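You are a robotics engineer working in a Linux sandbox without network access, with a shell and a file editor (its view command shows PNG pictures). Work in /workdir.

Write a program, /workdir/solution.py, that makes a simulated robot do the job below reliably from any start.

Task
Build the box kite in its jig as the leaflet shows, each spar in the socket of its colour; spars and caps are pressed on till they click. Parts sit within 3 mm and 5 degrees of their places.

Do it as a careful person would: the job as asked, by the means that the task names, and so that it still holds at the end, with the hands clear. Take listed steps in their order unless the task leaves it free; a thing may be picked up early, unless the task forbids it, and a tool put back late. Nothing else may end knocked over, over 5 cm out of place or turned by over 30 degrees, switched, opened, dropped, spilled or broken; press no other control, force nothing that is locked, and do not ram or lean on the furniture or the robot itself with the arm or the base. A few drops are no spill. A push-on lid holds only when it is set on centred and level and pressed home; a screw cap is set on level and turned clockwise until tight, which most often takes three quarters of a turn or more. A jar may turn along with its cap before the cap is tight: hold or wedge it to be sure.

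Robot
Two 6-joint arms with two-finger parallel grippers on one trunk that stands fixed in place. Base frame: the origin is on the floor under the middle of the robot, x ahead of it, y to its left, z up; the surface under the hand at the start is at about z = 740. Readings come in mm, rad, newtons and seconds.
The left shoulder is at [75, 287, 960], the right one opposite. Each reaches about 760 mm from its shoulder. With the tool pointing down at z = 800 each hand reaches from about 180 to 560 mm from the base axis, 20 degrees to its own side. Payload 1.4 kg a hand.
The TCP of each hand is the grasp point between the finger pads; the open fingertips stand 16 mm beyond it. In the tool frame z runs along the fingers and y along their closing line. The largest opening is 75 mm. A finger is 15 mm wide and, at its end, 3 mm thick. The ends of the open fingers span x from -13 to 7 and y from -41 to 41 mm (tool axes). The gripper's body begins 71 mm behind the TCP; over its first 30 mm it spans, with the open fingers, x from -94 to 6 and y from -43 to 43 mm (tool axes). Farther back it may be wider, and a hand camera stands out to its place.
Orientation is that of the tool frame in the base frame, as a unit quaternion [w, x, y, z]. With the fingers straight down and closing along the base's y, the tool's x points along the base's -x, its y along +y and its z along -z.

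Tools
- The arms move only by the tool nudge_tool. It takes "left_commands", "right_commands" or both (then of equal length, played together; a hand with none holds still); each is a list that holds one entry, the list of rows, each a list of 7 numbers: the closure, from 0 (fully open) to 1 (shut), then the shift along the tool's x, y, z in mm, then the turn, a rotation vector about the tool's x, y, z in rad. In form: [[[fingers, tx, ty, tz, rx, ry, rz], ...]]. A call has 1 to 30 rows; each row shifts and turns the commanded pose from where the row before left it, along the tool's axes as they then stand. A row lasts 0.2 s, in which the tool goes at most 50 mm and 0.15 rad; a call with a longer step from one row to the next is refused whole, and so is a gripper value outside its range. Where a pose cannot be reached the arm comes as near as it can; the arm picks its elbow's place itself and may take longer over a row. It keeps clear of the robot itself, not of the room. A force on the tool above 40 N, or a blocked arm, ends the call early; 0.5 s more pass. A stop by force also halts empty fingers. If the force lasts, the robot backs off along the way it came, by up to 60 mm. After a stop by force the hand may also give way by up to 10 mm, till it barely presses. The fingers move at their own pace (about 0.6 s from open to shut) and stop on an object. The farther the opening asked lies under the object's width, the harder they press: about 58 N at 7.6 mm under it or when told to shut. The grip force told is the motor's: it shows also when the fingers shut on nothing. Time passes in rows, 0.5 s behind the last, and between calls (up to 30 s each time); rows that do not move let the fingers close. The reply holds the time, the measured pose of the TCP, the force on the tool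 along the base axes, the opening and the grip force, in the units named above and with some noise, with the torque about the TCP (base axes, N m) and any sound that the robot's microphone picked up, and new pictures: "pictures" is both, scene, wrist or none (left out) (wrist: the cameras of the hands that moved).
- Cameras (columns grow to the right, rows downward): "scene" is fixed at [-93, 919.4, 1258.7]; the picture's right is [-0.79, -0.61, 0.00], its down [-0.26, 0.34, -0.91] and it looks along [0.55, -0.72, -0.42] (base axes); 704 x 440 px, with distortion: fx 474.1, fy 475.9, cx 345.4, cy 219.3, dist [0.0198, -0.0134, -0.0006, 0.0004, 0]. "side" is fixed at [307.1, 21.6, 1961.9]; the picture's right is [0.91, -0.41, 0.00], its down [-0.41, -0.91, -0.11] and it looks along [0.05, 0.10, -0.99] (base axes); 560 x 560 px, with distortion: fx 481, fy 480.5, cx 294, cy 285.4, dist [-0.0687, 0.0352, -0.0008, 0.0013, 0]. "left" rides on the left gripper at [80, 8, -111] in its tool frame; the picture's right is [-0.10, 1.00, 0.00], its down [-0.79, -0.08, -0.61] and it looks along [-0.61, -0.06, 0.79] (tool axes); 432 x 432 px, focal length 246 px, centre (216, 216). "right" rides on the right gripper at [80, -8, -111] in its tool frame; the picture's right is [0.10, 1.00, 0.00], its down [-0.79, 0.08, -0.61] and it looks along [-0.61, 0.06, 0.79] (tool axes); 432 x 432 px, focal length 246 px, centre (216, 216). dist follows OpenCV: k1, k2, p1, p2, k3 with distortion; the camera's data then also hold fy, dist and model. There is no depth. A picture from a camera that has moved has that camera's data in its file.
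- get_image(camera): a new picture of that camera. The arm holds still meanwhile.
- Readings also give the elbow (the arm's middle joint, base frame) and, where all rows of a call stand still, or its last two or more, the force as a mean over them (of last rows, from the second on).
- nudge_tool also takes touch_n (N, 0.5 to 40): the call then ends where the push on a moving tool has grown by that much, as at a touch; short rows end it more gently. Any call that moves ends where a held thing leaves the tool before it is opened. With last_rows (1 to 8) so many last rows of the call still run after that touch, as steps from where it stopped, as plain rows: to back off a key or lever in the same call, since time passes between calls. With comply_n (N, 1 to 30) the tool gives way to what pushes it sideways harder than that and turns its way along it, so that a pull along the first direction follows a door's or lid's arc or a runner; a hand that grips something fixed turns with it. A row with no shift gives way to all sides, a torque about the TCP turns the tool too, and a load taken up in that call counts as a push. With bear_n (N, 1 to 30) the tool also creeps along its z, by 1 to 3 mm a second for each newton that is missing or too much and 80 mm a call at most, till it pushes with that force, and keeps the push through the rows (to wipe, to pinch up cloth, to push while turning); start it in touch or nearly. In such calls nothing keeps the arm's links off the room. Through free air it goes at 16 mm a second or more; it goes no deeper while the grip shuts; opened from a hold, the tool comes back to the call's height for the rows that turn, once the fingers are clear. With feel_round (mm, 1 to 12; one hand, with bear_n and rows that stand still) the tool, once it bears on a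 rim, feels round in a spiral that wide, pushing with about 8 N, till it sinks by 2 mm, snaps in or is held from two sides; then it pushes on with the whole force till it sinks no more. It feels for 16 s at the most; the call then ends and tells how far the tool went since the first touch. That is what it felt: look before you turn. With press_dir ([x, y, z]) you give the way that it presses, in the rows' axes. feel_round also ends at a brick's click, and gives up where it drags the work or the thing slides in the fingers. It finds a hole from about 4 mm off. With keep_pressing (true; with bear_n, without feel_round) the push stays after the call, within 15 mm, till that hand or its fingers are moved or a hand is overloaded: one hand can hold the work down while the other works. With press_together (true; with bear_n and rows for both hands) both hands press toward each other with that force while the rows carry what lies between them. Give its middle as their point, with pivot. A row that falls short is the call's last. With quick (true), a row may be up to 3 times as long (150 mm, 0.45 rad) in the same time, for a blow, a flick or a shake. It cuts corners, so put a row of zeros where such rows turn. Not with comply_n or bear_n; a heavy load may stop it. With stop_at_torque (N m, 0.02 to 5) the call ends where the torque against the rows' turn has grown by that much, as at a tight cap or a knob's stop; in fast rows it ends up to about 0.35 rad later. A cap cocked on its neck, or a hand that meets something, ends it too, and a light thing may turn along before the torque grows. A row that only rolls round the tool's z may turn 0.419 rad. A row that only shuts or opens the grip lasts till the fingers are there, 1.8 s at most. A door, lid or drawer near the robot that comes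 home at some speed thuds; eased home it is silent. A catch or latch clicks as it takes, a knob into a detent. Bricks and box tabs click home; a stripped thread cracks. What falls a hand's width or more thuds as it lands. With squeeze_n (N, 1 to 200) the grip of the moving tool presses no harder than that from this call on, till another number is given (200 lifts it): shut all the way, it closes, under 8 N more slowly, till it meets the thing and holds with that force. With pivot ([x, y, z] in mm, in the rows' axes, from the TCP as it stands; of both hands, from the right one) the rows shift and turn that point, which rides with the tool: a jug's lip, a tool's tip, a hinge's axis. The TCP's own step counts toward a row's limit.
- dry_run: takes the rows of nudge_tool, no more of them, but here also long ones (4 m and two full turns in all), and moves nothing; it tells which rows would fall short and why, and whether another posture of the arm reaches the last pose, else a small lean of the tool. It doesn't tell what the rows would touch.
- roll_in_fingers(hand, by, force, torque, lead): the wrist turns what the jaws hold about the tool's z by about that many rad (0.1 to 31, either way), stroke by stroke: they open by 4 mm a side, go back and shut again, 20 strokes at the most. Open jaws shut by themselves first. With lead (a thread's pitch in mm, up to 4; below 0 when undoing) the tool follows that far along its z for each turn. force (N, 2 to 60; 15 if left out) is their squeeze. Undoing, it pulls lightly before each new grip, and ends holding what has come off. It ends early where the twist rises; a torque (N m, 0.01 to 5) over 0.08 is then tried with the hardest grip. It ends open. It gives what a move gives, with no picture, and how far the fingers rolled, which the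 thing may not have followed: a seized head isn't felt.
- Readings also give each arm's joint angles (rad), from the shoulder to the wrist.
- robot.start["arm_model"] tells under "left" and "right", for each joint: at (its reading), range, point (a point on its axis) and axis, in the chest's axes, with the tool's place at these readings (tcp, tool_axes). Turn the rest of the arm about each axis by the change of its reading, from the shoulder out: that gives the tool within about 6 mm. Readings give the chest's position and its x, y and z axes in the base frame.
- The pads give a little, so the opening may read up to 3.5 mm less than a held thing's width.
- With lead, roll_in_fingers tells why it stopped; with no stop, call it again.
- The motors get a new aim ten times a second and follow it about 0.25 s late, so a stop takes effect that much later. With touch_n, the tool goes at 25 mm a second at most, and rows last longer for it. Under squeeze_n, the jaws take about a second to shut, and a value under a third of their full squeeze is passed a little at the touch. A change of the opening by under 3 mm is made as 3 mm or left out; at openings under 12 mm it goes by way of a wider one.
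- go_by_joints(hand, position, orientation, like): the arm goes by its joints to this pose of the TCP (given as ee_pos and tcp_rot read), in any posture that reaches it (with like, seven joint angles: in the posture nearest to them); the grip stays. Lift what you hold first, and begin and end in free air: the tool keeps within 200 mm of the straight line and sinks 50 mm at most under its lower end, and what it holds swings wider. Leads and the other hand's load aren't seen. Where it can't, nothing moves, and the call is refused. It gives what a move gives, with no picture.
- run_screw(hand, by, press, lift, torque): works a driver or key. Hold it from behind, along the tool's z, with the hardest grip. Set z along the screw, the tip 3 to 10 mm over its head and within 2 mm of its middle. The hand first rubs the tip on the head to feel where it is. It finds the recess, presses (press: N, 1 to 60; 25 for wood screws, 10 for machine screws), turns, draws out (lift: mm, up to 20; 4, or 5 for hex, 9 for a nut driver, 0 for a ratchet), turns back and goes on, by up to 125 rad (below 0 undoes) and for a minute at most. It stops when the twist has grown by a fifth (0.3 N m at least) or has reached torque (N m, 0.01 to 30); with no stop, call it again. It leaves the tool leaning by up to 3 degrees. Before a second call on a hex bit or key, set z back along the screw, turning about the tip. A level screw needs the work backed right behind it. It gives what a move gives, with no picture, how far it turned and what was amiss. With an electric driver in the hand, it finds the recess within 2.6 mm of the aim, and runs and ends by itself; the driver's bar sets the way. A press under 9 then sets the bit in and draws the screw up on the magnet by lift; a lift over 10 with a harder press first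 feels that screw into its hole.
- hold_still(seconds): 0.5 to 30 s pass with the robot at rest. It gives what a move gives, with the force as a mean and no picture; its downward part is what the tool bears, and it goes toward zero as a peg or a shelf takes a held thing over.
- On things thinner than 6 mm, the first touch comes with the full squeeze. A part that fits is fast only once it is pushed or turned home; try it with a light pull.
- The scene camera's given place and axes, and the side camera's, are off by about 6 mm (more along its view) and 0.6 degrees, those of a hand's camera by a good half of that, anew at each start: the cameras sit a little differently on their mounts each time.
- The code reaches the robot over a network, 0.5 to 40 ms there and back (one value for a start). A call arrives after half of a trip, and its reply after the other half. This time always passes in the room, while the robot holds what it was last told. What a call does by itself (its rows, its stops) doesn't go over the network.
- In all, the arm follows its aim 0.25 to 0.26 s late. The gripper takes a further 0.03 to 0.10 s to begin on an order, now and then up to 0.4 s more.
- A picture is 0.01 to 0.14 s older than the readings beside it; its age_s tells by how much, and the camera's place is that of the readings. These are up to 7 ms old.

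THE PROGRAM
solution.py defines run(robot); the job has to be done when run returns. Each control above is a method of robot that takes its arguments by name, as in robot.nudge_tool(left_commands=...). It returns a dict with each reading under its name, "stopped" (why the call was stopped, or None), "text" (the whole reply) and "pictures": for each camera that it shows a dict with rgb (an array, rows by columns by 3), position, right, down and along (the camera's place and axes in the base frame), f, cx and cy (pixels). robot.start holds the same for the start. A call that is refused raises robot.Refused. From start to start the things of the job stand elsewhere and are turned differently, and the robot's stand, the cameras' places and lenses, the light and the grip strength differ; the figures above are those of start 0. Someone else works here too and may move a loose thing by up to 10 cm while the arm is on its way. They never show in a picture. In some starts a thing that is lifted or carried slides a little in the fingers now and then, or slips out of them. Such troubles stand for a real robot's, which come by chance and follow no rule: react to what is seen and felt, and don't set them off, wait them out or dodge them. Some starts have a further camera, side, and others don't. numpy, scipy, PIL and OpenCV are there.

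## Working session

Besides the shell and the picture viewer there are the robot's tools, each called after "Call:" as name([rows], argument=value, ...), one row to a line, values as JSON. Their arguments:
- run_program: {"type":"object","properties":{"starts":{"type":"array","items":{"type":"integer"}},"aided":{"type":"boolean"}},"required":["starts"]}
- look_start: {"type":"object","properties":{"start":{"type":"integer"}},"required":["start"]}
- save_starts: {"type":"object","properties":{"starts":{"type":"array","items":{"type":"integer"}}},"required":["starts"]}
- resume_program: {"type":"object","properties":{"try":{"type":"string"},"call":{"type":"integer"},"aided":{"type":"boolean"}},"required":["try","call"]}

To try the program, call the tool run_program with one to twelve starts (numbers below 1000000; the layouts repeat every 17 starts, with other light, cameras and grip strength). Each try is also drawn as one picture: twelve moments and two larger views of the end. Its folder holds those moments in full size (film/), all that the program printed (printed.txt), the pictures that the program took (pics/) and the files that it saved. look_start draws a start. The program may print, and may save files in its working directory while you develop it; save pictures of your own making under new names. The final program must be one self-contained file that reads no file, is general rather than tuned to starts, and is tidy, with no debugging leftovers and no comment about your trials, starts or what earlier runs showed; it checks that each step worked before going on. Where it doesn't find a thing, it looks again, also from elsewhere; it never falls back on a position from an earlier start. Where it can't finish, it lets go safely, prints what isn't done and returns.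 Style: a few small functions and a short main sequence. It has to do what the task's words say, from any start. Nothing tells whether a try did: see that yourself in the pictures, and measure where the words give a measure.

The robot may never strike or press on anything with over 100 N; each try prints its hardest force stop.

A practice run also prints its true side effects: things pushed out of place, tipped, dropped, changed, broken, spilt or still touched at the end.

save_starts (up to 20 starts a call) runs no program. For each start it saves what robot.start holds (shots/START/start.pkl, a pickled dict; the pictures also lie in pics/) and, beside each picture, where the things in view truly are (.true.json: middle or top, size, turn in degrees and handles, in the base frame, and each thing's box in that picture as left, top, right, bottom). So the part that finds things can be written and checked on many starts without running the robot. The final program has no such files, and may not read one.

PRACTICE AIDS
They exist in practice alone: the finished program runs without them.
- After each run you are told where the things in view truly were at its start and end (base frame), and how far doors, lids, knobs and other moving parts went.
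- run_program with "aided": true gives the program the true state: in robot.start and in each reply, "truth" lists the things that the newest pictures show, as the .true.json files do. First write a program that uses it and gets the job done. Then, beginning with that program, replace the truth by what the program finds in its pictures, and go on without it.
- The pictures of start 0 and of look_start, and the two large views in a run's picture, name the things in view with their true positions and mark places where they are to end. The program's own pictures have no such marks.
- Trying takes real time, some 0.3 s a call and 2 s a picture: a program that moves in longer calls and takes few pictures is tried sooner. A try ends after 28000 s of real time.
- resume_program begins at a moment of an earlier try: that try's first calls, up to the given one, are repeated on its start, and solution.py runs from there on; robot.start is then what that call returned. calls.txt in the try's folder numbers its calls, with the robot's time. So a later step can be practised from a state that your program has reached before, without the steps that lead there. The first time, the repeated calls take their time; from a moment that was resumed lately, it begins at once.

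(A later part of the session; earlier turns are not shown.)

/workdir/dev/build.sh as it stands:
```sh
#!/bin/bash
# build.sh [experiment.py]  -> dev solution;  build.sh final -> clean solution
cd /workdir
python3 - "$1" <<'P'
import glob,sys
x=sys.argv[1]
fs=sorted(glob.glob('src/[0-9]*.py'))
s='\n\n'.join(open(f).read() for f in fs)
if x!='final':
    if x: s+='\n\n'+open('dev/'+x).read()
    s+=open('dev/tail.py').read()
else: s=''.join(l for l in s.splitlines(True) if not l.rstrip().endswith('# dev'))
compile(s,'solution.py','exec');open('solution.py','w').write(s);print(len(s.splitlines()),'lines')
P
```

Call:
run_program(starts=[89,92,93,95,98,86,90,87,84,82], aided=true)

```text
start 89: the program ran to its end; ended at 3044 s after 1174 calls; force stops 0; side effects: none; picture: runs/040_start89/film.png
truly, at the start (base frame, mm): spacer tube middle [398.0, -130.0, 778.0], turned -93.0 degrees; spacer tube middle [396.0, -174.0, 778.0], turned -93.0 degrees; spacer tube middle [394.0, -218.0, 778.0], turned -93.0 degrees; spacer tube middle [392.0, -262.0, 778.0], turned -93.0 degrees; red sail cell middle [344.0, 283.0, 777.0], turned -85.0 degrees; yellow sail cell middle [557.0, 235.0, 777.0], turned -173.0 degrees; head cross middle [431.0, 486.0, 748.0], turned 101.0 degrees; red long spar middle [549.0, -140.0, 876.0], turned -107.0 degrees; end cap middle [274.0, -180.0, 749.0], turned 147.0 degrees; yellow long spar middle [522.0, -224.0, 876.0], turned -107.0 degrees; end cap middle [658.0, -205.0, 749.0], turned 77.0 degrees; green long spar middle [562.0, -98.0, 876.0], turned -107.0 degrees; end cap middle [337.0, 12.0, 748.0], turned 158.0 degrees; blue long spar middle [535.0, -182.0, 876.0], turned -107.0 degrees; end cap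 middle [761.0, -49.0, 749.0], turned 115.0 degrees; green rung middle [376.0, -456.0, 782.0], turned -90.0 degrees
truly, at the end (base frame, mm): spacer tube middle [535.0, 130.0, 875.0], turned -127.0 degrees; spacer tube middle [535.0, 1.0, 875.0], turned 6.0 degrees; spacer tube middle [406.0, 130.0, 875.0], turned -127.0 degrees; spacer tube middle [406.0, 1.0, 875.0], turned -10.0 degrees; red sail cell middle [471.0, 65.0, 807.0], turned 0.0 degrees; yellow sail cell middle [471.0, 65.0, 942.0], turned 180.0 degrees; head cross middle [470.0, 65.0, 988.0], turned 0.0 degrees; red long spar middle [406.0, 131.0, 881.0], turned -83.0 degrees; end cap middle [405.0, 1.0, 1008.0], turned -141.0 degrees; yellow long spar middle [405.0, 1.0, 881.0], turned -104.0 degrees; end cap middle [535.0, 0.0, 1008.0], turned -111.0 degrees; green long spar middle [535.0, 0.0, 881.0], turned -97.0 degrees; end cap middle [536.0, 130.0, 1008.0], turned 161.0 degrees; blue long spar middle [536.0, 130.0, 881.0], turned -73.0 degrees; end cap middle [406.0, 131.0, 1008.0], turned -176.0 degrees; red rung middle [376.0, -498.0, 782.0], turned -90.0 degrees
trying again: the cap lies otherwise than it seemed
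trying again: the cap lies otherwise than it seemed
trying again: the cap is not seen in its place
 unseated []

start 92: the program ran to its end; ended at 2651 s after 1022 calls; force stops 0; side effects: none; picture: runs/040_start92/film.png
truly, at the start (base frame, mm): spacer tube middle [476.0, -40.0, 778.0], turned -91.0 degrees; spacer tube middle [475.0, -84.0, 778.0], turned -91.0 degrees; spacer tube middle [475.0, -128.0, 778.0], turned -91.0 degrees; spacer tube middle [474.0, -172.0, 778.0], turned -91.0 degrees; red sail cell middle [417.0, 293.0, 777.0], turned -74.0 degrees; yellow sail cell middle [640.0, 375.0, 777.0], turned -33.0 degrees; head cross middle [406.0, 495.0, 748.0], turned -94.0 degrees; red long spar middle [578.0, -120.0, 876.0], turned -82.0 degrees; end cap middle [340.0, 41.0, 749.0], turned 108.0 degrees; yellow long spar middle [591.0, -207.0, 876.0], turned -82.0 degrees; end cap middle [732.0, -13.0, 748.0], turned -148.0 degrees; green long spar middle [572.0, -76.0, 876.0], turned -82.0 degrees; end cap middle [391.0, 80.0, 749.0], turned 104.0 degrees; blue long spar middle [585.0, -164.0, 876.0], turned -82.0 degrees; end cap middle [351.0, -247.0, 749.0], turned -73.0 degrees; parts board middle [447.0, -106.0, 752.0], turned -91.0 degrees
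truly, at the end (base frame, mm): spacer tube middle [456.0, 180.0, 875.0], turned 158.0 degrees; spacer tube middle [585.0, 51.0, 875.0], turned -40.0 degrees; spacer tube middle [455.0, 50.0, 875.0], turned -91.0 degrees; spacer tube middle [585.0, 180.0, 875.0], turned -151.0 degrees; red sail cell middle [520.0, 116.0, 807.0], turned 0.0 degrees; yellow sail cell middle [521.0, 115.0, 942.0], turned -90.0 degrees; head cross middle [521.0, 115.0, 988.0], turned 180.0 degrees; red long spar middle [456.0, 181.0, 881.0], turned -53.0 degrees; end cap middle [585.0, 50.0, 1008.0], turned -107.0 degrees; yellow long spar middle [455.0, 51.0, 881.0], turned -101.0 degrees; end cap middle [586.0, 180.0, 1008.0], turned 106.0 degrees; green long spar middle [585.0, 50.0, 881.0], turned -123.0 degrees; end cap middle [455.0, 51.0, 1008.0], turned -110.0 degrees; blue long spar middle [586.0, 180.0, 881.0], turned -60.0 degrees; end cap middle [456.0, 181.0, 1008.0], turned -159.0 degrees; red rung middle [426.0, -448.0, 782.0], turned -90.0 degrees
trying again: the cap lies otherwise than it seemed
 unseated []

start 93: the program ran to its end; ended at 2336 s after 886 calls; force stops 0; side effects: none; picture: runs/040_start93/film.png
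truly, at the start (base frame, mm): spacer tube middle [427.0, -122.0, 778.0], turned -90.0 degrees; spacer tube middle [427.0, -166.0, 778.0], turned -90.0 degrees; spacer tube middle [427.0, -210.0, 778.0], turned -90.0 degrees; spacer tube middle [426.0, -254.0, 778.0], turned -90.0 degrees; red sail cell middle [373.0, 267.0, 777.0], turned -177.0 degrees; yellow sail cell middle [564.0, 273.0, 777.0], turned 175.0 degrees; head cross middle [440.0, 465.0, 748.0], turned 166.0 degrees; red long spar middle [527.0, -182.0, 876.0], turned -92.0 degrees; end cap middle [344.0, -10.0, 749.0], turned -131.0 degrees; yellow long spar middle [523.0, -270.0, 876.0], turned -92.0 degrees; end cap middle [624.0, 76.0, 748.0], turned 176.0 degrees; green long spar middle [529.0, -138.0, 876.0], turned -92.0 degrees; end cap middle [300.0, -260.0, 748.0], turned -127.0 degrees; blue long spar middle [525.0, -226.0, 876.0], turned -92.0 degrees; end cap middle [304.0, -80.0, 749.0], turned -145.0 degrees; red rung middle [376.0, -498.0, 782.0], turned -90.0 degrees
truly, at the end (base frame, mm): spacer tube middle [535.0, -1.0, 875.0], turned -21.0 degrees; spacer tube middle [406.0, -1.0, 875.0], turned -77.0 degrees; spacer tube middle [535.0, 129.0, 875.0], turned -167.0 degrees; spacer tube middle [406.0, 130.0, 875.0], turned -157.0 degrees; red sail cell middle [470.0, 65.0, 807.0], turned -90.0 degrees; yellow sail cell middle [470.0, 64.0, 942.0], turned 180.0 degrees; head cross middle [470.0, 64.0, 988.0], turned 90.0 degrees; red long spar middle [405.0, 129.0, 881.0], turned -56.0 degrees; end cap middle [405.0, -1.0, 1008.0], turned -177.0 degrees; yellow long spar middle [405.0, -1.0, 881.0], turned -80.0 degrees; end cap middle [535.0, 129.0, 1008.0], turned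 119.0 degrees; green long spar middle [535.0, -1.0, 881.0], turned -69.0 degrees; end cap middle [535.0, -1.0, 1008.0], turned -108.0 degrees; blue long spar middle [535.0, 129.0, 881.0], turned -49.0 degrees; end cap middle [405.0, 129.0, 1008.0], turned 156.0 degrees; red rung middle [376.0, -498.0, 782.0], turned -90.0 degrees
 unseated []

start 95: the program ran to its end; ended at 2872 s after 1096 calls; force stops 0; side effects: none; picture: runs/040_start95/film.png
truly, at the start (base frame, mm): spacer tube middle [489.0, -136.0, 778.0], turned -95.0 degrees; spacer tube middle [485.0, -180.0, 778.0], turned -95.0 degrees; spacer tube middle [481.0, -224.0, 778.0], turned -95.0 degrees; spacer tube middle [477.0, -268.0, 778.0], turned -95.0 degrees; red sail cell middle [435.0, 268.0, 777.0], turned -68.0 degrees; yellow sail cell middle [649.0, 253.0, 777.0], turned 108.0 degrees; head cross middle [457.0, 465.0, 748.0], turned -97.0 degrees; red long spar middle [646.0, -110.0, 876.0], turned -72.0 degrees; end cap middle [404.0, -169.0, 756.0], turned 175.0 degrees; yellow long spar middle [673.0, -194.0, 876.0], turned -72.0 degrees; end cap middle [379.0, 1.0, 749.0], turned 89.0 degrees; green long spar middle [632.0, -68.0, 876.0], turned -72.0 degrees; end cap middle [722.0, -280.0, 749.0], turned 115.0 degrees; blue long spar middle [660.0, -152.0, 876.0], turned -72.0 degrees; end cap middle [348.0, -191.0, 749.0], turned -105.0 degrees; red rung middle [426.0, -498.0, 782.0], turned -90.0 degrees
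truly, at the end (base frame, mm): spacer tube middle [586.0, 129.0, 875.0], turned -86.0 degrees; spacer tube middle [456.0, 0.0, 875.0], turned -127.0 degrees; spacer tube middle [456.0, 130.0, 875.0], turned -107.0 degrees; spacer tube middle [585.0, 0.0, 875.0], turned -97.0 degrees; red sail cell middle [521.0, 65.0, 807.0], turned 0.0 degrees; yellow sail cell middle [521.0, 64.0, 942.0], turned 90.0 degrees; head cross middle [521.0, 64.0, 988.0], turned 180.0 degrees; red long spar middle [456.0, 130.0, 881.0], turned -71.0 degrees; end cap middle [586.0, 129.0, 1008.0], turned -96.0 degrees; yellow long spar middle [455.0, 0.0, 881.0], turned -61.0 degrees; end cap middle [455.0, 0.0, 1008.0], turned -150.0 degrees; green long spar middle [585.0, -1.0, 881.0], turned -81.0 degrees; end cap middle [585.0, -1.0, 1008.0], turned -95.0 degrees; blue long spar middle [586.0, 129.0, 881.0], turned -69.0 degrees; end cap middle [456.0, 130.0, 1008.0], turned -164.0 degrees; red rung middle [426.0, -498.0, 782.0], turned -90.0 degrees
trying again: the cap lies otherwise than it seemed
trying again: the tube is not seen in its place
 unseated []

start 98: the program ran to its end; ended at 2664 s after 1029 calls; force stops 0; side effects: none; picture: runs/040_start98/film.png
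truly, at the start (base frame, mm): spacer tube middle [394.0, -117.0, 778.0], turned -88.0 degrees; spacer tube middle [395.0, -161.0, 778.0], turned -88.0 degrees; spacer tube middle [397.0, -205.0, 778.0], turned -88.0 degrees; spacer tube middle [398.0, -249.0, 778.0], turned -88.0 degrees; red sail cell middle [360.0, 259.0, 777.0], turned -80.0 degrees; yellow sail cell middle [581.0, 262.0, 777.0], turned 104.0 degrees; head cross middle [438.0, 458.0, 748.0], turned -19.0 degrees; red long spar middle [518.0, -127.0, 876.0], turned -91.0 degrees; end cap middle [324.0, -41.0, 749.0], turned 97.0 degrees; yellow long spar middle [516.0, -215.0, 876.0], turned -91.0 degrees; end cap middle [718.0, -133.0, 748.0], turned 170.0 degrees; green long spar middle [519.0, -83.0, 876.0], turned -91.0 degrees; end cap middle [600.0, -61.0, 749.0], turned -128.0 degrees; blue long spar middle [517.0, -171.0, 876.0], turned -91.0 degrees; end cap middle [289.0, -275.0, 748.0], turned -6.0 degrees; parts board middle [368.0, -183.0, 752.0], turned -88.0 degrees
truly, at the end (base frame, mm): spacer tube middle [535.0, 130.0, 875.0], turned -125.0 degrees; spacer tube middle [535.0, 1.0, 875.0], turned 12.0 degrees; spacer tube middle [406.0, 130.0, 875.0], turned -136.0 degrees; spacer tube middle [406.0, 0.0, 875.0], turned -35.0 degrees; red sail cell middle [471.0, 66.0, 807.0], turned 0.0 degrees; yellow sail cell middle [470.0, 66.0, 942.0], turned 90.0 degrees; head cross middle [470.0, 66.0, 988.0], turned -90.0 degrees; red long spar middle [406.0, 131.0, 881.0], turned -53.0 degrees; end cap middle [406.0, 131.0, 1008.0], turned -170.0 degrees; yellow long spar middle [406.0, 1.0, 881.0], turned -78.0 degrees; end cap middle [536.0, 1.0, 1008.0], turned -59.0 degrees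; green long spar middle [536.0, 1.0, 881.0], turned -59.0 degrees; end cap middle [536.0, 131.0, 1008.0], turned -152.0 degrees; blue long spar middle [536.0, 131.0, 881.0], turned -60.0 degrees; end cap middle [406.0, 1.0, 1008.0], turned 48.0 degrees; red rung middle [376.0, -498.0, 782.0], turned -90.0 degrees
trying again: the cap lies otherwise than it seemed
trying again: the cap is not seen in its place
trying again: the cap lies otherwise than it seemed
trying again: the cap is not seen in its place
 unseated []

start 86: the program ran to its end; ended at 2401 s after 928 calls; force stops 0; side effects: none; picture: runs/040_start86/film.png
truly, at the start (base frame, mm): spacer tube middle [475.0, -41.0, 778.0], turned -89.0 degrees; spacer tube middle [476.0, -85.0, 778.0], turned -89.0 degrees; spacer tube middle [477.0, -129.0, 778.0], turned -89.0 degrees; spacer tube middle [478.0, -173.0, 778.0], turned -89.0 degrees; red sail cell middle [410.0, 446.0, 777.0], turned 174.0 degrees; yellow sail cell middle [630.0, 297.0, 777.0], turned 69.0 degrees; head cross middle [631.0, 514.0, 748.0], turned 41.0 degrees; red long spar middle [683.0, -81.0, 876.0], turned -89.0 degrees; end cap middle [539.0, -261.0, 749.0], turned -68.0 degrees; yellow long spar middle [685.0, -169.0, 876.0], turned -89.0 degrees; end cap middle [348.0, 142.0, 749.0], turned 126.0 degrees; green long spar middle [682.0, -37.0, 876.0], turned -89.0 degrees; end cap middle [342.0, -174.0, 748.0], turned 121.0 degrees; blue long spar middle [684.0, -125.0, 876.0], turned -89.0 degrees; end cap middle [397.0, 217.0, 749.0], turned 11.0 degrees; red rung middle [426.0, -448.0, 782.0], turned -90.0 degrees
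truly, at the end (base frame, mm): spacer tube middle [456.0, 180.0, 875.0], turned -173.0 degrees; spacer tube middle [456.0, 51.0, 875.0], turned -48.0 degrees; spacer tube middle [585.0, 180.0, 875.0], turned -145.0 degrees; spacer tube middle [585.0, 51.0, 875.0], turned -19.0 degrees; red sail cell middle [520.0, 116.0, 807.0], turned 90.0 degrees; yellow sail cell middle [521.0, 115.0, 942.0], turned 90.0 degrees; head cross middle [521.0, 115.0, 988.0], turned 0.0 degrees; red long spar middle [456.0, 181.0, 881.0], turned -62.0 degrees; end cap middle [456.0, 181.0, 1008.0], turned 170.0 degrees; yellow long spar middle [456.0, 51.0, 881.0], turned -60.0 degrees; end cap middle [586.0, 181.0, 1008.0], turned 156.0 degrees; green long spar middle [586.0, 51.0, 881.0], turned -64.0 degrees; end cap middle [586.0, 51.0, 1008.0], turned -130.0 degrees; blue long spar middle [586.0, 181.0, 881.0], turned -65.0 degrees; end cap middle [456.0, 51.0, 1008.0], turned -100.0 degrees; red rung middle [426.0, -448.0, 782.0], turned -90.0 degrees
trying again: the cap lies otherwise than it seemed
 unseated []

start 90: the program ran to its end; ended at 2284 s after 847 calls; force stops 0; side effects: none; picture: runs/040_start90/film.png
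truly, at the start (base frame, mm): spacer tube middle [433.0, -131.0, 778.0], turned -84.0 degrees; spacer tube middle [438.0, -175.0, 778.0], turned -84.0 degrees; spacer tube middle [443.0, -219.0, 778.0], turned -84.0 degrees; spacer tube middle [447.0, -263.0, 778.0], turned -84.0 degrees; red sail cell middle [353.0, 270.0, 777.0], turned 91.0 degrees; yellow sail cell middle [537.0, 264.0, 777.0], turned -174.0 degrees; head cross middle [499.0, 457.0, 748.0], turned -179.0 degrees; red long spar middle [642.0, -79.0, 876.0], turned -104.0 degrees; end cap middle [283.0, -129.0, 748.0], turned 121.0 degrees; yellow long spar middle [620.0, -164.0, 876.0], turned -104.0 degrees; end cap middle [339.0, 58.0, 749.0], turned 64.0 degrees; green long spar middle [652.0, -36.0, 876.0], turned -104.0 degrees; end cap middle [534.0, -249.0, 749.0], turned -92.0 degrees; blue long spar middle [631.0, -121.0, 876.0], turned -104.0 degrees; end cap middle [288.0, 18.0, 748.0], turned -137.0 degrees; green rung middle [376.0, -456.0, 782.0], turned -90.0 degrees
truly, at the end (base frame, mm): spacer tube middle [535.0, 1.0, 875.0], turned 37.0 degrees; spacer tube middle [535.0, 130.0, 875.0], turned -130.0 degrees; spacer tube middle [406.0, 130.0, 875.0], turned -154.0 degrees; spacer tube middle [405.0, 0.0, 875.0], turned -45.0 degrees; red sail cell middle [470.0, 65.0, 807.0], turned 180.0 degrees; yellow sail cell middle [470.0, 65.0, 942.0], turned 180.0 degrees; head cross middle [470.0, 65.0, 988.0], turned 90.0 degrees; red long spar middle [405.0, 130.0, 881.0], turned -111.0 degrees; end cap middle [535.0, 0.0, 1008.0], turned -159.0 degrees; yellow long spar middle [405.0, 0.0, 881.0], turned -124.0 degrees; end cap middle [405.0, 0.0, 1008.0], turned 158.0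 degrees; green long spar middle [535.0, 0.0, 881.0], turned -140.0 degrees; end cap middle [405.0, 130.0, 1008.0], turned -159.0 degrees; blue long spar middle [535.0, 130.0, 881.0], turned -73.0 degrees; end cap middle [535.0, 130.0, 1008.0], turned 122.0 degrees; red rung middle [376.0, -498.0, 782.0], turned -90.0 degrees
trying again: the cap lies otherwise than it seemed
 unseated []

start 87: the program ran to its end; ended at 2552 s after 973 calls; force stops 0; side effects: none; picture: runs/040_start87/film.png
truly, at the start (base frame, mm): spacer tube middle [368.0, -104.0, 778.0], turned -90.0 degrees; spacer tube middle [368.0, -148.0, 778.0], turned -90.0 degrees; spacer tube middle [368.0, -192.0, 778.0], turned -90.0 degrees; spacer tube middle [368.0, -236.0, 778.0], turned -90.0 degrees; red sail cell middle [395.0, 265.0, 777.0], turned 9.0 degrees; yellow sail cell middle [585.0, 274.0, 777.0], turned -93.0 degrees; head cross middle [465.0, 463.0, 748.0], turned 69.0 degrees; red long spar middle [598.0, -83.0, 876.0], turned -113.0 degrees; end cap middle [243.0, -112.0, 749.0], turned 57.0 degrees; yellow long spar middle [564.0, -164.0, 876.0], turned -113.0 degrees; end cap middle [273.0, 206.0, 748.0], turned 146.0 degrees; green long spar middle [615.0, -42.0, 876.0], turned -113.0 degrees; end cap middle [226.0, 25.0, 749.0], turned 97.0 degrees; blue long spar middle [581.0, -123.0, 876.0], turned -113.0 degrees; end cap middle [469.0, -116.0, 748.0], turned 127.0 degrees; green rung middle [326.0, -456.0, 782.0], turned -90.0 degrees
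truly, at the end (base frame, mm): spacer tube middle [485.0, 129.0, 875.0], turned -118.0 degrees; spacer tube middle [486.0, 0.0, 875.0], turned 26.0 degrees; spacer tube middle [356.0, 129.0, 875.0], turned -124.0 degrees; spacer tube middle [356.0, -1.0, 875.0], turned -25.0 degrees; red sail cell middle [420.0, 64.0, 807.0], turned 90.0 degrees; yellow sail cell middle [421.0, 65.0, 942.0], turned -90.0 degrees; head cross middle [421.0, 64.0, 988.0], turned 0.0 degrees; red long spar middle [356.0, 129.0, 881.0], turned -132.0 degrees; end cap middle [486.0, 129.0, 1008.0], turned 109.0 degrees; yellow long spar middle [356.0, -1.0, 881.0], turned -143.0 degrees; end cap middle [356.0, -1.0, 1008.0], turned 167.0 degrees; green long spar middle [486.0, -1.0, 881.0], turned -131.0 degrees; end cap middle [356.0, 129.0, 1008.0], turned 161.0 degrees; blue long spar middle [486.0, 129.0, 881.0], turned -82.0 degrees; end cap middle [486.0, -1.0, 1008.0], turned -129.0 degrees; red rung middle [326.0, -498.0, 782.0], turned -90.0 degrees
trying again: the cap lies otherwise than it seemed
trying again: the cap lies otherwise than it seemed
 unseated []

start 84: the program ran to its end; ended at 2247 s after 840 calls; force stops 0; side effects: none; picture: runs/040_start84/film.png
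truly, at the start (base frame, mm): spacer tube middle [414.0, -149.0, 778.0], turned -87.0 degrees; spacer tube middle [416.0, -193.0, 778.0], turned -87.0 degrees; spacer tube middle [418.0, -237.0, 778.0], turned -87.0 degrees; spacer tube middle [420.0, -281.0, 778.0], turned -87.0 degrees; red sail cell middle [316.0, 356.0, 777.0], turned 96.0 degrees; yellow sail cell middle [510.0, 259.0, 777.0], turned -88.0 degrees; head cross middle [500.0, 462.0, 748.0], turned 109.0 degrees; red long spar middle [609.0, -136.0, 876.0], turned -121.0 degrees; end cap middle [309.0, 176.0, 749.0], turned 56.0 degrees; yellow long spar middle [563.0, -212.0, 876.0], turned -121.0 degrees; end cap middle [307.0, -34.0, 749.0], turned 143.0 degrees; green long spar middle [632.0, -99.0, 876.0], turned -121.0 degrees; end cap middle [240.0, 26.0, 748.0], turned -124.0 degrees; blue long spar middle [586.0, -174.0, 876.0], turned -121.0 degrees; end cap middle [297.0, -82.0, 748.0], turned -105.0 degrees; green rung middle [326.0, -456.0, 782.0], turned -90.0 degrees
truly, at the end (base frame, mm): spacer tube middle [485.0, 0.0, 875.0], turned 17.0 degrees; spacer tube middle [356.0, 0.0, 875.0], turned -78.0 degrees; spacer tube middle [485.0, 131.0, 875.0], turned -170.0 degrees; spacer tube middle [355.0, 130.0, 875.0], turned -136.0 degrees; red sail cell middle [420.0, 66.0, 807.0], turned -180.0 degrees; yellow sail cell middle [421.0, 65.0, 942.0], turned -90.0 degrees; head cross middle [421.0, 65.0, 988.0], turned 0.0 degrees; red long spar middle [355.0, 130.0, 881.0], turned -124.0 degrees; end cap middle [485.0, 130.0, 1008.0], turned 115.0 degrees; yellow long spar middle [355.0, 0.0, 881.0], turned -106.0 degrees; end cap middle [485.0, 0.0, 1008.0], turned -134.0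 degrees; green long spar middle [485.0, 0.0, 881.0], turned -91.0 degrees; end cap middle [355.0, 130.0, 1008.0], turned -153.0 degrees; blue long spar middle [485.0, 130.0, 881.0], turned -63.0 degrees; end cap middle [355.0, 0.0, 1008.0], turned -179.0 degrees; red rung middle [326.0, -498.0, 782.0], turned -90.0 degrees
 unseated []

start 82: the program ran to its end; ended at 2524 s after 979 calls; force stops 0; side effects: none; picture: runs/040_start82/film.png
truly, at the start (base frame, mm): spacer tube middle [469.0, -39.0, 778.0], turned -89.0 degrees; spacer tube middle [469.0, -83.0, 778.0], turned -89.0 degrees; spacer tube middle [470.0, -127.0, 778.0], turned -89.0 degrees; spacer tube middle [470.0, -171.0, 778.0], turned -89.0 degrees; red sail cell middle [420.0, 318.0, 777.0], turned 29.0 degrees; yellow sail cell middle [615.0, 320.0, 777.0], turned -99.0 degrees; head cross middle [482.0, 521.0, 748.0], turned -93.0 degrees; red long spar middle [660.0, -98.0, 876.0], turned -94.0 degrees; end cap middle [683.0, 187.0, 749.0], turned -54.0 degrees; yellow long spar middle [653.0, -186.0, 876.0], turned -94.0 degrees; end cap middle [574.0, -26.0, 748.0], turned -87.0 degrees; green long spar middle [663.0, -54.0, 876.0], turned -94.0 degrees; end cap middle [458.0, -243.0, 749.0], turned -28.0 degrees; blue long spar middle [656.0, -142.0, 876.0], turned -94.0 degrees; end cap middle [342.0, -131.0, 748.0], turned -169.0 degrees; red rung middle [426.0, -448.0, 782.0], turned -90.0 degrees
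truly, at the end (base frame, mm): spacer tube middle [585.0, 180.0, 875.0], turned -133.0 degrees; spacer tube middle [455.0, 51.0, 875.0], turned -77.0 degrees; spacer tube middle [455.0, 180.0, 875.0], turned -85.0 degrees; spacer tube middle [585.0, 51.0, 875.0], turned -97.0 degrees; red sail cell middle [520.0, 116.0, 807.0], turned 90.0 degrees; yellow sail cell middle [521.0, 115.0, 942.0], turned -90.0 degrees; head cross middle [520.0, 115.0, 988.0], turned -180.0 degrees; red long spar middle [455.0, 180.0, 881.0], turned -56.0 degrees; end cap middle [585.0, 181.0, 1008.0], turned 156.0 degrees; yellow long spar middle [455.0, 50.0, 881.0], turned -67.0 degrees; end cap middle [585.0, 51.0, 1008.0], turned -130.0 degrees; green long spar middle [585.0, 51.0, 881.0], turned -97.0 degrees; end cap middle [455.0, 180.0, 1008.0], turned -150.0 degrees; blue long spar middle [585.0, 181.0, 881.0], turned -58.0 degrees; end cap middle [455.0, 50.0, 1008.0], turned -137.0 degrees; red rung middle [426.0, -448.0, 782.0], turned -90.0 degrees
trying again: the cap lies otherwise than it seemed
 unseated []
```

```bash
cd /workdir && dev/build.sh final && awk 'length>120' solution.py; grep -n "print\|DEV\|mark(\|truth\|open(\|pickle" solution.py; python3 -m pyflakes solution.py 2>&1 | head; sed -n 1,360p solution.py
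```

```text
1727 lines
1694:            print('trying again:', trouble)
1714:            print('not done: a %s is not built in' % part.name)
1716:            print('not done: a %s was not heard to click' % part.name)
1725:        print('giving up:', trouble)
python3.13: No module named pyflakes
"""Builds the box kite in its jig.

The arms first learn their own errors by looking at the jig.  Every part is then
found in the hand cameras' pictures, fetched, lined up under the eye of the other
hand, put on and checked.  Lengths are in mm and angles in rad.
"""
import collections
import contextlib
import copy
import itertools

import cv2
import numpy as np
from numpy.linalg import inv, norm
from scipy import ndimage
from scipy.optimize import least_squares
from scipy.spatial import ConvexHull
from scipy.spatial.transform import Rotation


class Trouble(Exception):
    """A step did not work out."""


class NoWay(Trouble):
    """An arm cannot get to where it should."""


class Stopped(Trouble):
    """An arm met with a force or was blocked."""


# ---------------------------------------------------------------- poses

def shift(x=0.0, y=0.0, z=0.0):
    """Poses (4 x 4) that shift; arrays give stacks of poses."""
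    steps = np.stack(np.broadcast_arrays(x, y, z), -1)
    poses = np.tile(np.eye(4), steps.shape[:-1] + (1, 1))
    poses[..., :3, 3] = steps
    return poses


def turn(axis, angle):
    """Poses that turn about the axis 'x', 'y' or 'z'."""
    i, j = {'x': (1, 2), 'y': (2, 0), 'z': (0, 1)}[axis]
    poses = np.tile(np.eye(4), np.shape(angle) + (1, 1))
    poses[..., i, i] = poses[..., j, j] = np.cos(angle)
    poses[..., j, i], poses[..., i, j] = np.sin(angle), -np.sin(angle)
    return poses


def from_step(step):
    """The pose for a shift and a rotation vector."""
    pose = shift(*step[:3])
    pose[:3, :3] = Rotation.from_rotvec(step[3:]).as_matrix()
    return pose


def as_step(pose):
    """The shift and rotation vector of a pose."""
    return np.concatenate([pose[..., :3, 3], Rotation.from_matrix(pose[..., :3, :3]).as_rotvec()], -1)


def apply(pose, points):
    """Points (n x 3) carried along by a pose or by each of a stack of poses."""
    return np.atleast_2d(points) @ pose[..., :3, :3].swapaxes(-1, -2) + pose[..., None, :3, 3]


def place(pose):
    return pose[..., :3, 3]


def unit(vectors):
    return vectors / np.maximum(norm(vectors, axis=-1, keepdims=True), 1e-9)


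def eased(a, b, count):
    """Steps from a to b that start and end gently."""
    return a + np.multiply.outer((1 - np.cos(np.linspace(0, np.pi, count + 1)[1:])) / 2, b - a)


def grid(*ranges):
    """Every combination of the ranges' values, as one flat array for each range."""
    return [values.ravel() for values in np.meshgrid(*ranges, indexing='ij')]


# ---------------------------------------------------------------- arm geometry

SIDES = {'left': 1, 'right': -1}
UPPER_ARM, FOREARM, WRIST, HAND = 264.0, (-60.0, 0.0, 245.0), 73.9, (44.1, 0.0, 166.4)
JOINT_AXES = np.array([[0, 0, 1], [0, 1, 0], [0, 1, 0], [0, 1, 0], [-1, 0, 0], [0, 0, -1.0]])
JOINT_LOW = np.array([-2.0, -1.53, 0.34, -1.53, -1.53, -2.05])
JOINT_HIGH = np.array([2.0, 2.05, 2.65, 1.53, 1.53, 2.05])
LINK_MASSES = {1: (1.47, (0, 0, 130)), 2: (0.98, (-54, 0, 122)), 3: (0.47, (-15, 0, 55)),
               4: (0.4, (0, 0, 35)), 5: (0.5, (10, 0, 80))}


def link_poses(base, joints):
    """The poses of an arm's six links and of its tool."""
    q = np.moveaxis(joints, -1, 0)
    steps = [base @ turn('z', q[0]), shift(20) @ turn('y', q[1]), shift(z=UPPER_ARM) @ turn('y', q[2]),
             shift(*FOREARM) @ turn('y', q[3]), shift(z=WRIST) @ turn('x', -q[4]), turn('z', -q[5]),
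             shift(*HAND)]
    return list(itertools.accumulate(steps, np.matmul))


def joints_for(base, tool):
    """The joint angles for tool poses, elbow up; a pose too far away leaves the elbow straight."""
    wrist = inv(base) @ tool @ inv(shift(*HAND))
    x, y, z = np.moveaxis(place(wrist), -1, 0)
    heading = np.arctan2(y, x)
    rest = turn('z', -heading) @ wrist
    pitch = np.arctan2(rest[..., 0, 2], rest[..., 2, 2]) % (2 * np.pi)
    out, up = np.hypot(x, y) - 20 - WRIST * np.sin(pitch), z - WRIST * np.cos(pitch)
    fore = norm(FOREARM)
    bend = np.arccos(np.clip((out**2 + up**2 - UPPER_ARM**2 - fore**2) / (2 * UPPER_ARM * fore), -1, 1))
    shoulder = np.arctan2(out, up) - np.arctan2(fore * np.sin(bend), UPPER_ARM + fore * np.cos(bend))
    elbow = bend - np.arctan2(FOREARM[0], FOREARM[2])
    return np.stack([heading, shoulder, elbow, pitch - shoulder - elbow,
                     np.arcsin(np.clip(rest[..., 1, 2], -1, 1)),
                     -np.arctan2(rest[..., 1, 0], rest[..., 1, 1])], -1)


def joint_torques(links, point, force):
    """What a force (N) at a point puts on each joint, in N m."""
    levers = [np.cross(link[..., :3, :3] @ axis, point - place(link)) for link, axis in zip(links, JOINT_AXES)]
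    return (np.stack(levers, -2) * np.asarray(force)[..., None, :]).sum(-1) / 1000


def weight_torques(joints):
    """What the arm's own weight puts on each joint."""
    links = link_poses(np.eye(4), joints)
    return sum(joint_torques(links, apply(links[k], middle)[..., 0, :], (0, 0, -9.81 * mass)) * (np.arange(6) <= k)
               for k, (mass, middle) in LINK_MASSES.items())


# ---------------------------------------------------------------- solids

class Solid:
    """A convex piece of a thing.  Its outline is sought in pictures only if it has a material."""

    def __init__(self, corners, material=None):
        self.corners, self.material = np.array(corners, float), material
        hull = ConvexHull(self.corners)
        self.faces = np.unique(hull.equations.round(5), axis=0)
        self.middle = self.corners.mean(0)
        self.radius = norm(self.corners - self.middle, axis=1).max()
        edges = []
        for i, k in np.ndindex(hull.neighbors.shape):
            j = hull.neighbors[i, k]
            if material and j > i and hull.equations[i, :3] @ hull.equations[j, :3] < 0.9999:
                a, b = self.corners[np.delete(hull.simplices[i], k)]
                count = max(1, int(norm(b - a) / 2.5))
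                edges += [(a + (b - a) * (n + 0.5) / count, unit(b - a), hull.equations[i, :3], hull.equations[j, :3])
                          for n in range(count)]
        self.edges = np.reshape(edges, (-1, 4, 3))

    def outline(self, eye):
        """The edge samples (point, direction, two face normals) that bound the solid as the eye sees it."""
        facing = np.einsum('nij,nj->ni', self.edges[:, 2:], eye - self.edges[:, 0]) > 0
        return self.edges[facing[:, 0] != facing[:, 1]]

    def distance(self, points):
        """How far points lie outside, at the least."""
        return (self.faces[:, :3] @ points.T + self.faces[:, 3:]).max(0)

    def hides(self, eye, points, grow):
        """Which points the solid, grown by so much, hides from the eye."""
        height = self.faces[:, :3] @ eye + self.faces[:, 3] - grow
        slope = (points - eye) @ self.faces[:, :3].T + 1e-12
        crossing = -height / slope
        return np.where(slope < 0, crossing, 0).max(1, initial=0) < np.where(slope > 0, crossing, 1).min(1, initial=1)


def lathe(profile, material=None, at=(0, 0)):
    """A solid turned about an upright axis, from (radius, z) pairs."""
    angles = np.linspace(0, 2 * np.pi, 20 if material else 10, endpoint=False)
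    return Solid([(at[0] + r * np.cos(a), at[1] + r * np.sin(a), z) for r, z in profile for a in angles], material)


def rod(radius, low, high, material=None, at=(0, 0)):
    return lathe([(radius, low), (radius, high)], material, at)


def block(x, y, z, material=None, yaw=0.0):
    """A box between pairs of bounds, turned about z."""
    return Solid(apply(turn('z', yaw), list(itertools.product(x, y, z))), material)


class Thing:
    """Solids that move together.  The pose is None while it isn't known."""

    def __init__(self, name, solids, pose=None):
        self.name, self.solids, self.pose = name, solids, pose
        self.corners = np.vstack([solid.corners for solid in solids])
        self.low, self.high = self.corners.min(0), self.corners.max(0)

    def at(self, pose):
        """A copy of the thing in another pose."""
        twin = copy.copy(self)
        twin.pose = pose
        return twin

    def distance(self, points, far):
        """How far points lie from the thing; only roughly where that is more than far."""
        back = inv(self.pose)
        local = back[:3, :3] @ points.T + back[:3, 3:]
        gaps = np.maximum(self.low[:, None] - local, local - self.high[:, None]).max(0)
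        near = gaps < far
        if near.any():
            gaps[near] = np.min([solid.distance(local.T[near]) for solid in self.solids], 0)
        return gaps

    def hides(self, eye, points, grow):
        back = inv(self.pose)
        eye, points = apply(back, eye)[0], apply(back, points)
        rays, hidden = unit(points - eye), np.zeros(len(points), bool)
        for solid in self.solids:
            way = solid.middle - eye
            near = way @ way - np.maximum(rays @ way, 0)**2 < (solid.radius + grow)**2
            if near.any():
                hidden[near] |= solid.hides(eye, points[near], grow)
        return hidden

    def outline(self, eye):
        """Points on the outline, the edge's direction and the outward direction at each, and their materials."""
        local_eye = apply(inv(self.pose), eye)[0]
        pieces = [solid.outline(local_eye) for solid in self.solids]
        materials = np.repeat([solid.material or '' for solid in self.solids], [len(piece) for piece in pieces])
        edges = np.concatenate(pieces) @ self.pose[:3, :3].T
        return edges[:, 0] + place(self.pose), edges[:, 1], edges[:, 2] + edges[:, 3], materials

    def probes(self):
        """Points inside the thing, each with its material and a weight, by which to recognise it."""
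        found = []
        for solid in self.solids:
            if solid.material not in (None, 'board'):
                length = np.ptp(solid.corners[:, 2])
                found += [(solid.middle + (0, 0, z * length), solid.material, 0.3 if solid.material == 'pale' else 1.0)
                          for z in ((-0.38, 0.38) if length > 40 else (0,))]
        total = sum(weight for _, _, weight in found)
        return [(point, material, weight / total) for point, material, weight in found]


# ---------------------------------------------------------------- the kit and the hands
# A part's origin is the middle of the end that goes on first, with z up as in the finished kite.
# The jig's origin lies between the mouths of the four sockets.

TABLE_Z, SOCKET_Z, SOCKET_DEPTH = 740.0, 770.0, 17.5
CORNERS = {'red': (-65, 65), 'blue': (65, 65), 'green': (65, -65), 'yellow': (-65, -65)}
HEIGHTS = {'spar': 257.0, 'cell': 75.0, 'tube': 60.0, 'cross': 16.0, 'cap': 21.0}
FRAMES = ('cell', 'cross')                                     # the kinds that go over all four spars
QUARTERS = np.arange(4) * np.pi / 2


def cross_bars(top):
    """The bars of a cross.  It is their lit top faces that stand out in pictures."""
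    return [block((9, 85), (-half, half), heights, material, yaw) for yaw in QUARTERS + np.pi / 4
            for half, heights, material in ((5, (top - 0.1, top), 'pale'), (4.8, (top - 6, top - 0.2), None))]


def jig_solids():
    return ([rod(8.33, -14.5, 0, colour, at) for colour, at in CORNERS.items()] + cross_bars(-4)
            + [rod(10.45, -12, -1.8, 'black'), block((-90.1, 90.1), (-90.1, 90.1), (-14.7, -14.6), 'board'),
               block((-89, 89), (-89, 89), (-30, -15))])


def spar_solids(colour):
    return [lathe([(3, 0), (4.1, 1.5), (4.1, 18)], colour), rod(3.7, 10, 79, colour), rod(3.6, 79, 209, 'pale'),
            rod(3.7, 209, 253, colour), lathe([(3.6, 253), (3.6, 255), (2.5, 257)], 'pale')]


def cell_solids(colour):
    return ([rod(6.8, 0.5, 75, colour, at) for at in CORNERS.values()]
            + [block((64.3, 65.5), (-59, 59), (4, 73), colour, yaw) for yaw in QUARTERS])


def tube_solids(_):
    return [rod(6.8, 0.5, 60, 'pale')]


def cross_solids(_):
    return ([rod(8, 0.5, 15.5, 'black', at) for at in CORNERS.values()] + [rod(10.5, 3, 15.5, 'black')]
            + cross_bars(11))


def cap_solids(_):
    return [lathe([(7.55, 0), (7.55, 14.7), (6.5, 18.2), (3.8, 20.3), (1, 21)], 'black')]


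def rack_solids():
    return [block((-40, 40), (-100, 100), (0, 8), 'dark'), block((-12, 12), (-90, 90), (8, 56), 'dark')]


def board_solids():
    return [block((-83, 27), (-100, 100), (0, 8), 'dark')] + [rod(3.5, 8, 24, at=(0, y)) for y in (-66, -22, 22, 66)]


def finger_piece(sections):
    """Part of a finger from sections: z, back x, front x, how far the back recedes, thickness at the front."""
    corners = [((back, recess, z), (back, recess + 1.2, z), (front, 0, z), (front, thick, z))
               for z, back, front, recess, thick in sections]
    return Solid(np.concatenate(corners), 'black')


def limb(a, b, radius):
    """A rounded bar, and a row of balls (middle, radius) that fills it."""
    ways = unit(np.array([way for way in itertools.product((-1, 0, 1), repeat=3) if any(way)]))
    count = int(np.ceil(norm(np.subtract(b, a)) / max(radius, 4))) + 1
    return Solid(np.vstack([a + radius * ways, b + radius * ways])), np.c_[np.linspace(a, b, count), [radius] * count]


FINGER_SECTIONS = [(15.3, -5, 4.3, 0.1, 2.3), (13.3, -8.6, 7, 0.1, 2.3), (-12.7, -29.8, 7, 0.7, 6.9),
                   (-26.5, -43, 7, 1.9, 12.7), (-54.4, -70, 7, 2, 24.2), (-68, -90, 7, 4, 24.5)]
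FINGER = Thing('finger', [finger_piece(FINGER_SECTIONS[a:b]) for a, b in ((0, 3), (2, 4), (3, 6))])
FINGER_BALLS = np.vstack([limb(*bar)[1] for bar in (
    ((5, 1.5, 14), (5, 4, -12), 2), ((0, 1.5, 14), (-10, 3, -12), 2), ((-5, 1.5, 14), (-42, 1.5, -28), 2),
    ((-42, 3, -32), (-90, 4, -48), 4), ((2, 5, -14), (1, 19, -52), 6), ((-15, 5, -20), (-40, 10, -48), 6))])
PALM = Thing('palm', [block((-94, 8), (-60, 60), (-82, -65)), block((-80, -8), (-48, 48), (-125, -82))])
# link, the ends of a bar in the link's frame, its radius
LIMBS = [(1, (0, 0, 0), (0, 0, 264), 45), (2, (0, 0, 0), (-60, 0, 60), 45), (2, (-60, 0, 60), (-60, 0, 245), 38),
         (3, (0, 0, 0), (0, 0, 74), 36), (3, (-30, 0, 74), (-62, 0, 74), 36), (5, (0, 0, 10), (0, 0, 75), 34),
         (6, (-20, 0, -120), (75, 0, -120), 12), (6, (84, -8, -117), (84, 8, -117), 16)]
PALM_BALLS = np.vstack([limb((x, -39, -68), (x, 39, -68), 15)[1] for x in np.linspace(-82, -5, 5)])
SHELF = Thing('shelf', [block((-120, 170), (-435, 435), (805, 870)), rod(50, 870, 1700, at=(-70, 0))], np.eye(4))
SHOULDERS = Thing('shoulders', [rod(70, 870, 1100, at=(60, y)) for y in (-300, 300)], np.eye(4))
TABLE = Thing('table', [block((210, 1000), (-1500, 1000), (700, TABLE_Z - 2))], np.eye(4))
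KINDS = {'spar': spar_solids, 'cell': cell_solids, 'tube': tube_solids, 'cross': cross_solids, 'cap': cap_solids}


def finger_balls(gap):
    return np.vstack([(FINGER_BALLS + (0, gap / 2, 0, 0)) * (1, sign, 1, 1) for sign in (1, -1)])


class Part(Thing):
    """A loose part of the kite.  Its `seat` is its pose in the jig's frame, once it is built in."""

    def __init__(self, kind, colour=None):
        super().__init__(colour + ' ' + kind if colour else kind, KINDS[kind](colour))
        self.kind, self.colour, self.height = kind, colour, HEIGHTS[kind]
        self.seat, self.clicked, self.taken_from, self.failed_picks = None, False, None, []
        self.last_seen, self.searches = None, 0
        points = np.concatenate([solid.edges[:, 0] for solid in self.solids])
        self.skin = points[np.unique((points / 8).round(), axis=0, return_index=True)[1]]

    @property
    def middle(self):
        return place(self.pose @ shift(z=self.height / 2))

    def lose(self):
        if self.pose is not None:
            self.last_seen, self.searches, self.pose, self.seat = self.middle, 0, None, None


# ---------------------------------------------------------------- seeing

# log(R/G), log(G/B) and log brightness against the table's: the mean and the spread of each
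MATERIALS = {
    'red': ((1.15, 0.1, -0.4), (0.38, 0.25, 1.5)), 'yellow': ((0.2, 1.4, 0.0), (0.12, 0.42, 1.2)),
    'green': ((-0.6, 0.55, -0.4), (0.28, 0.22, 1.2)), 'blue': ((-0.38, -0.58, -0.35), (0.25, 0.3, 1.2)),
```

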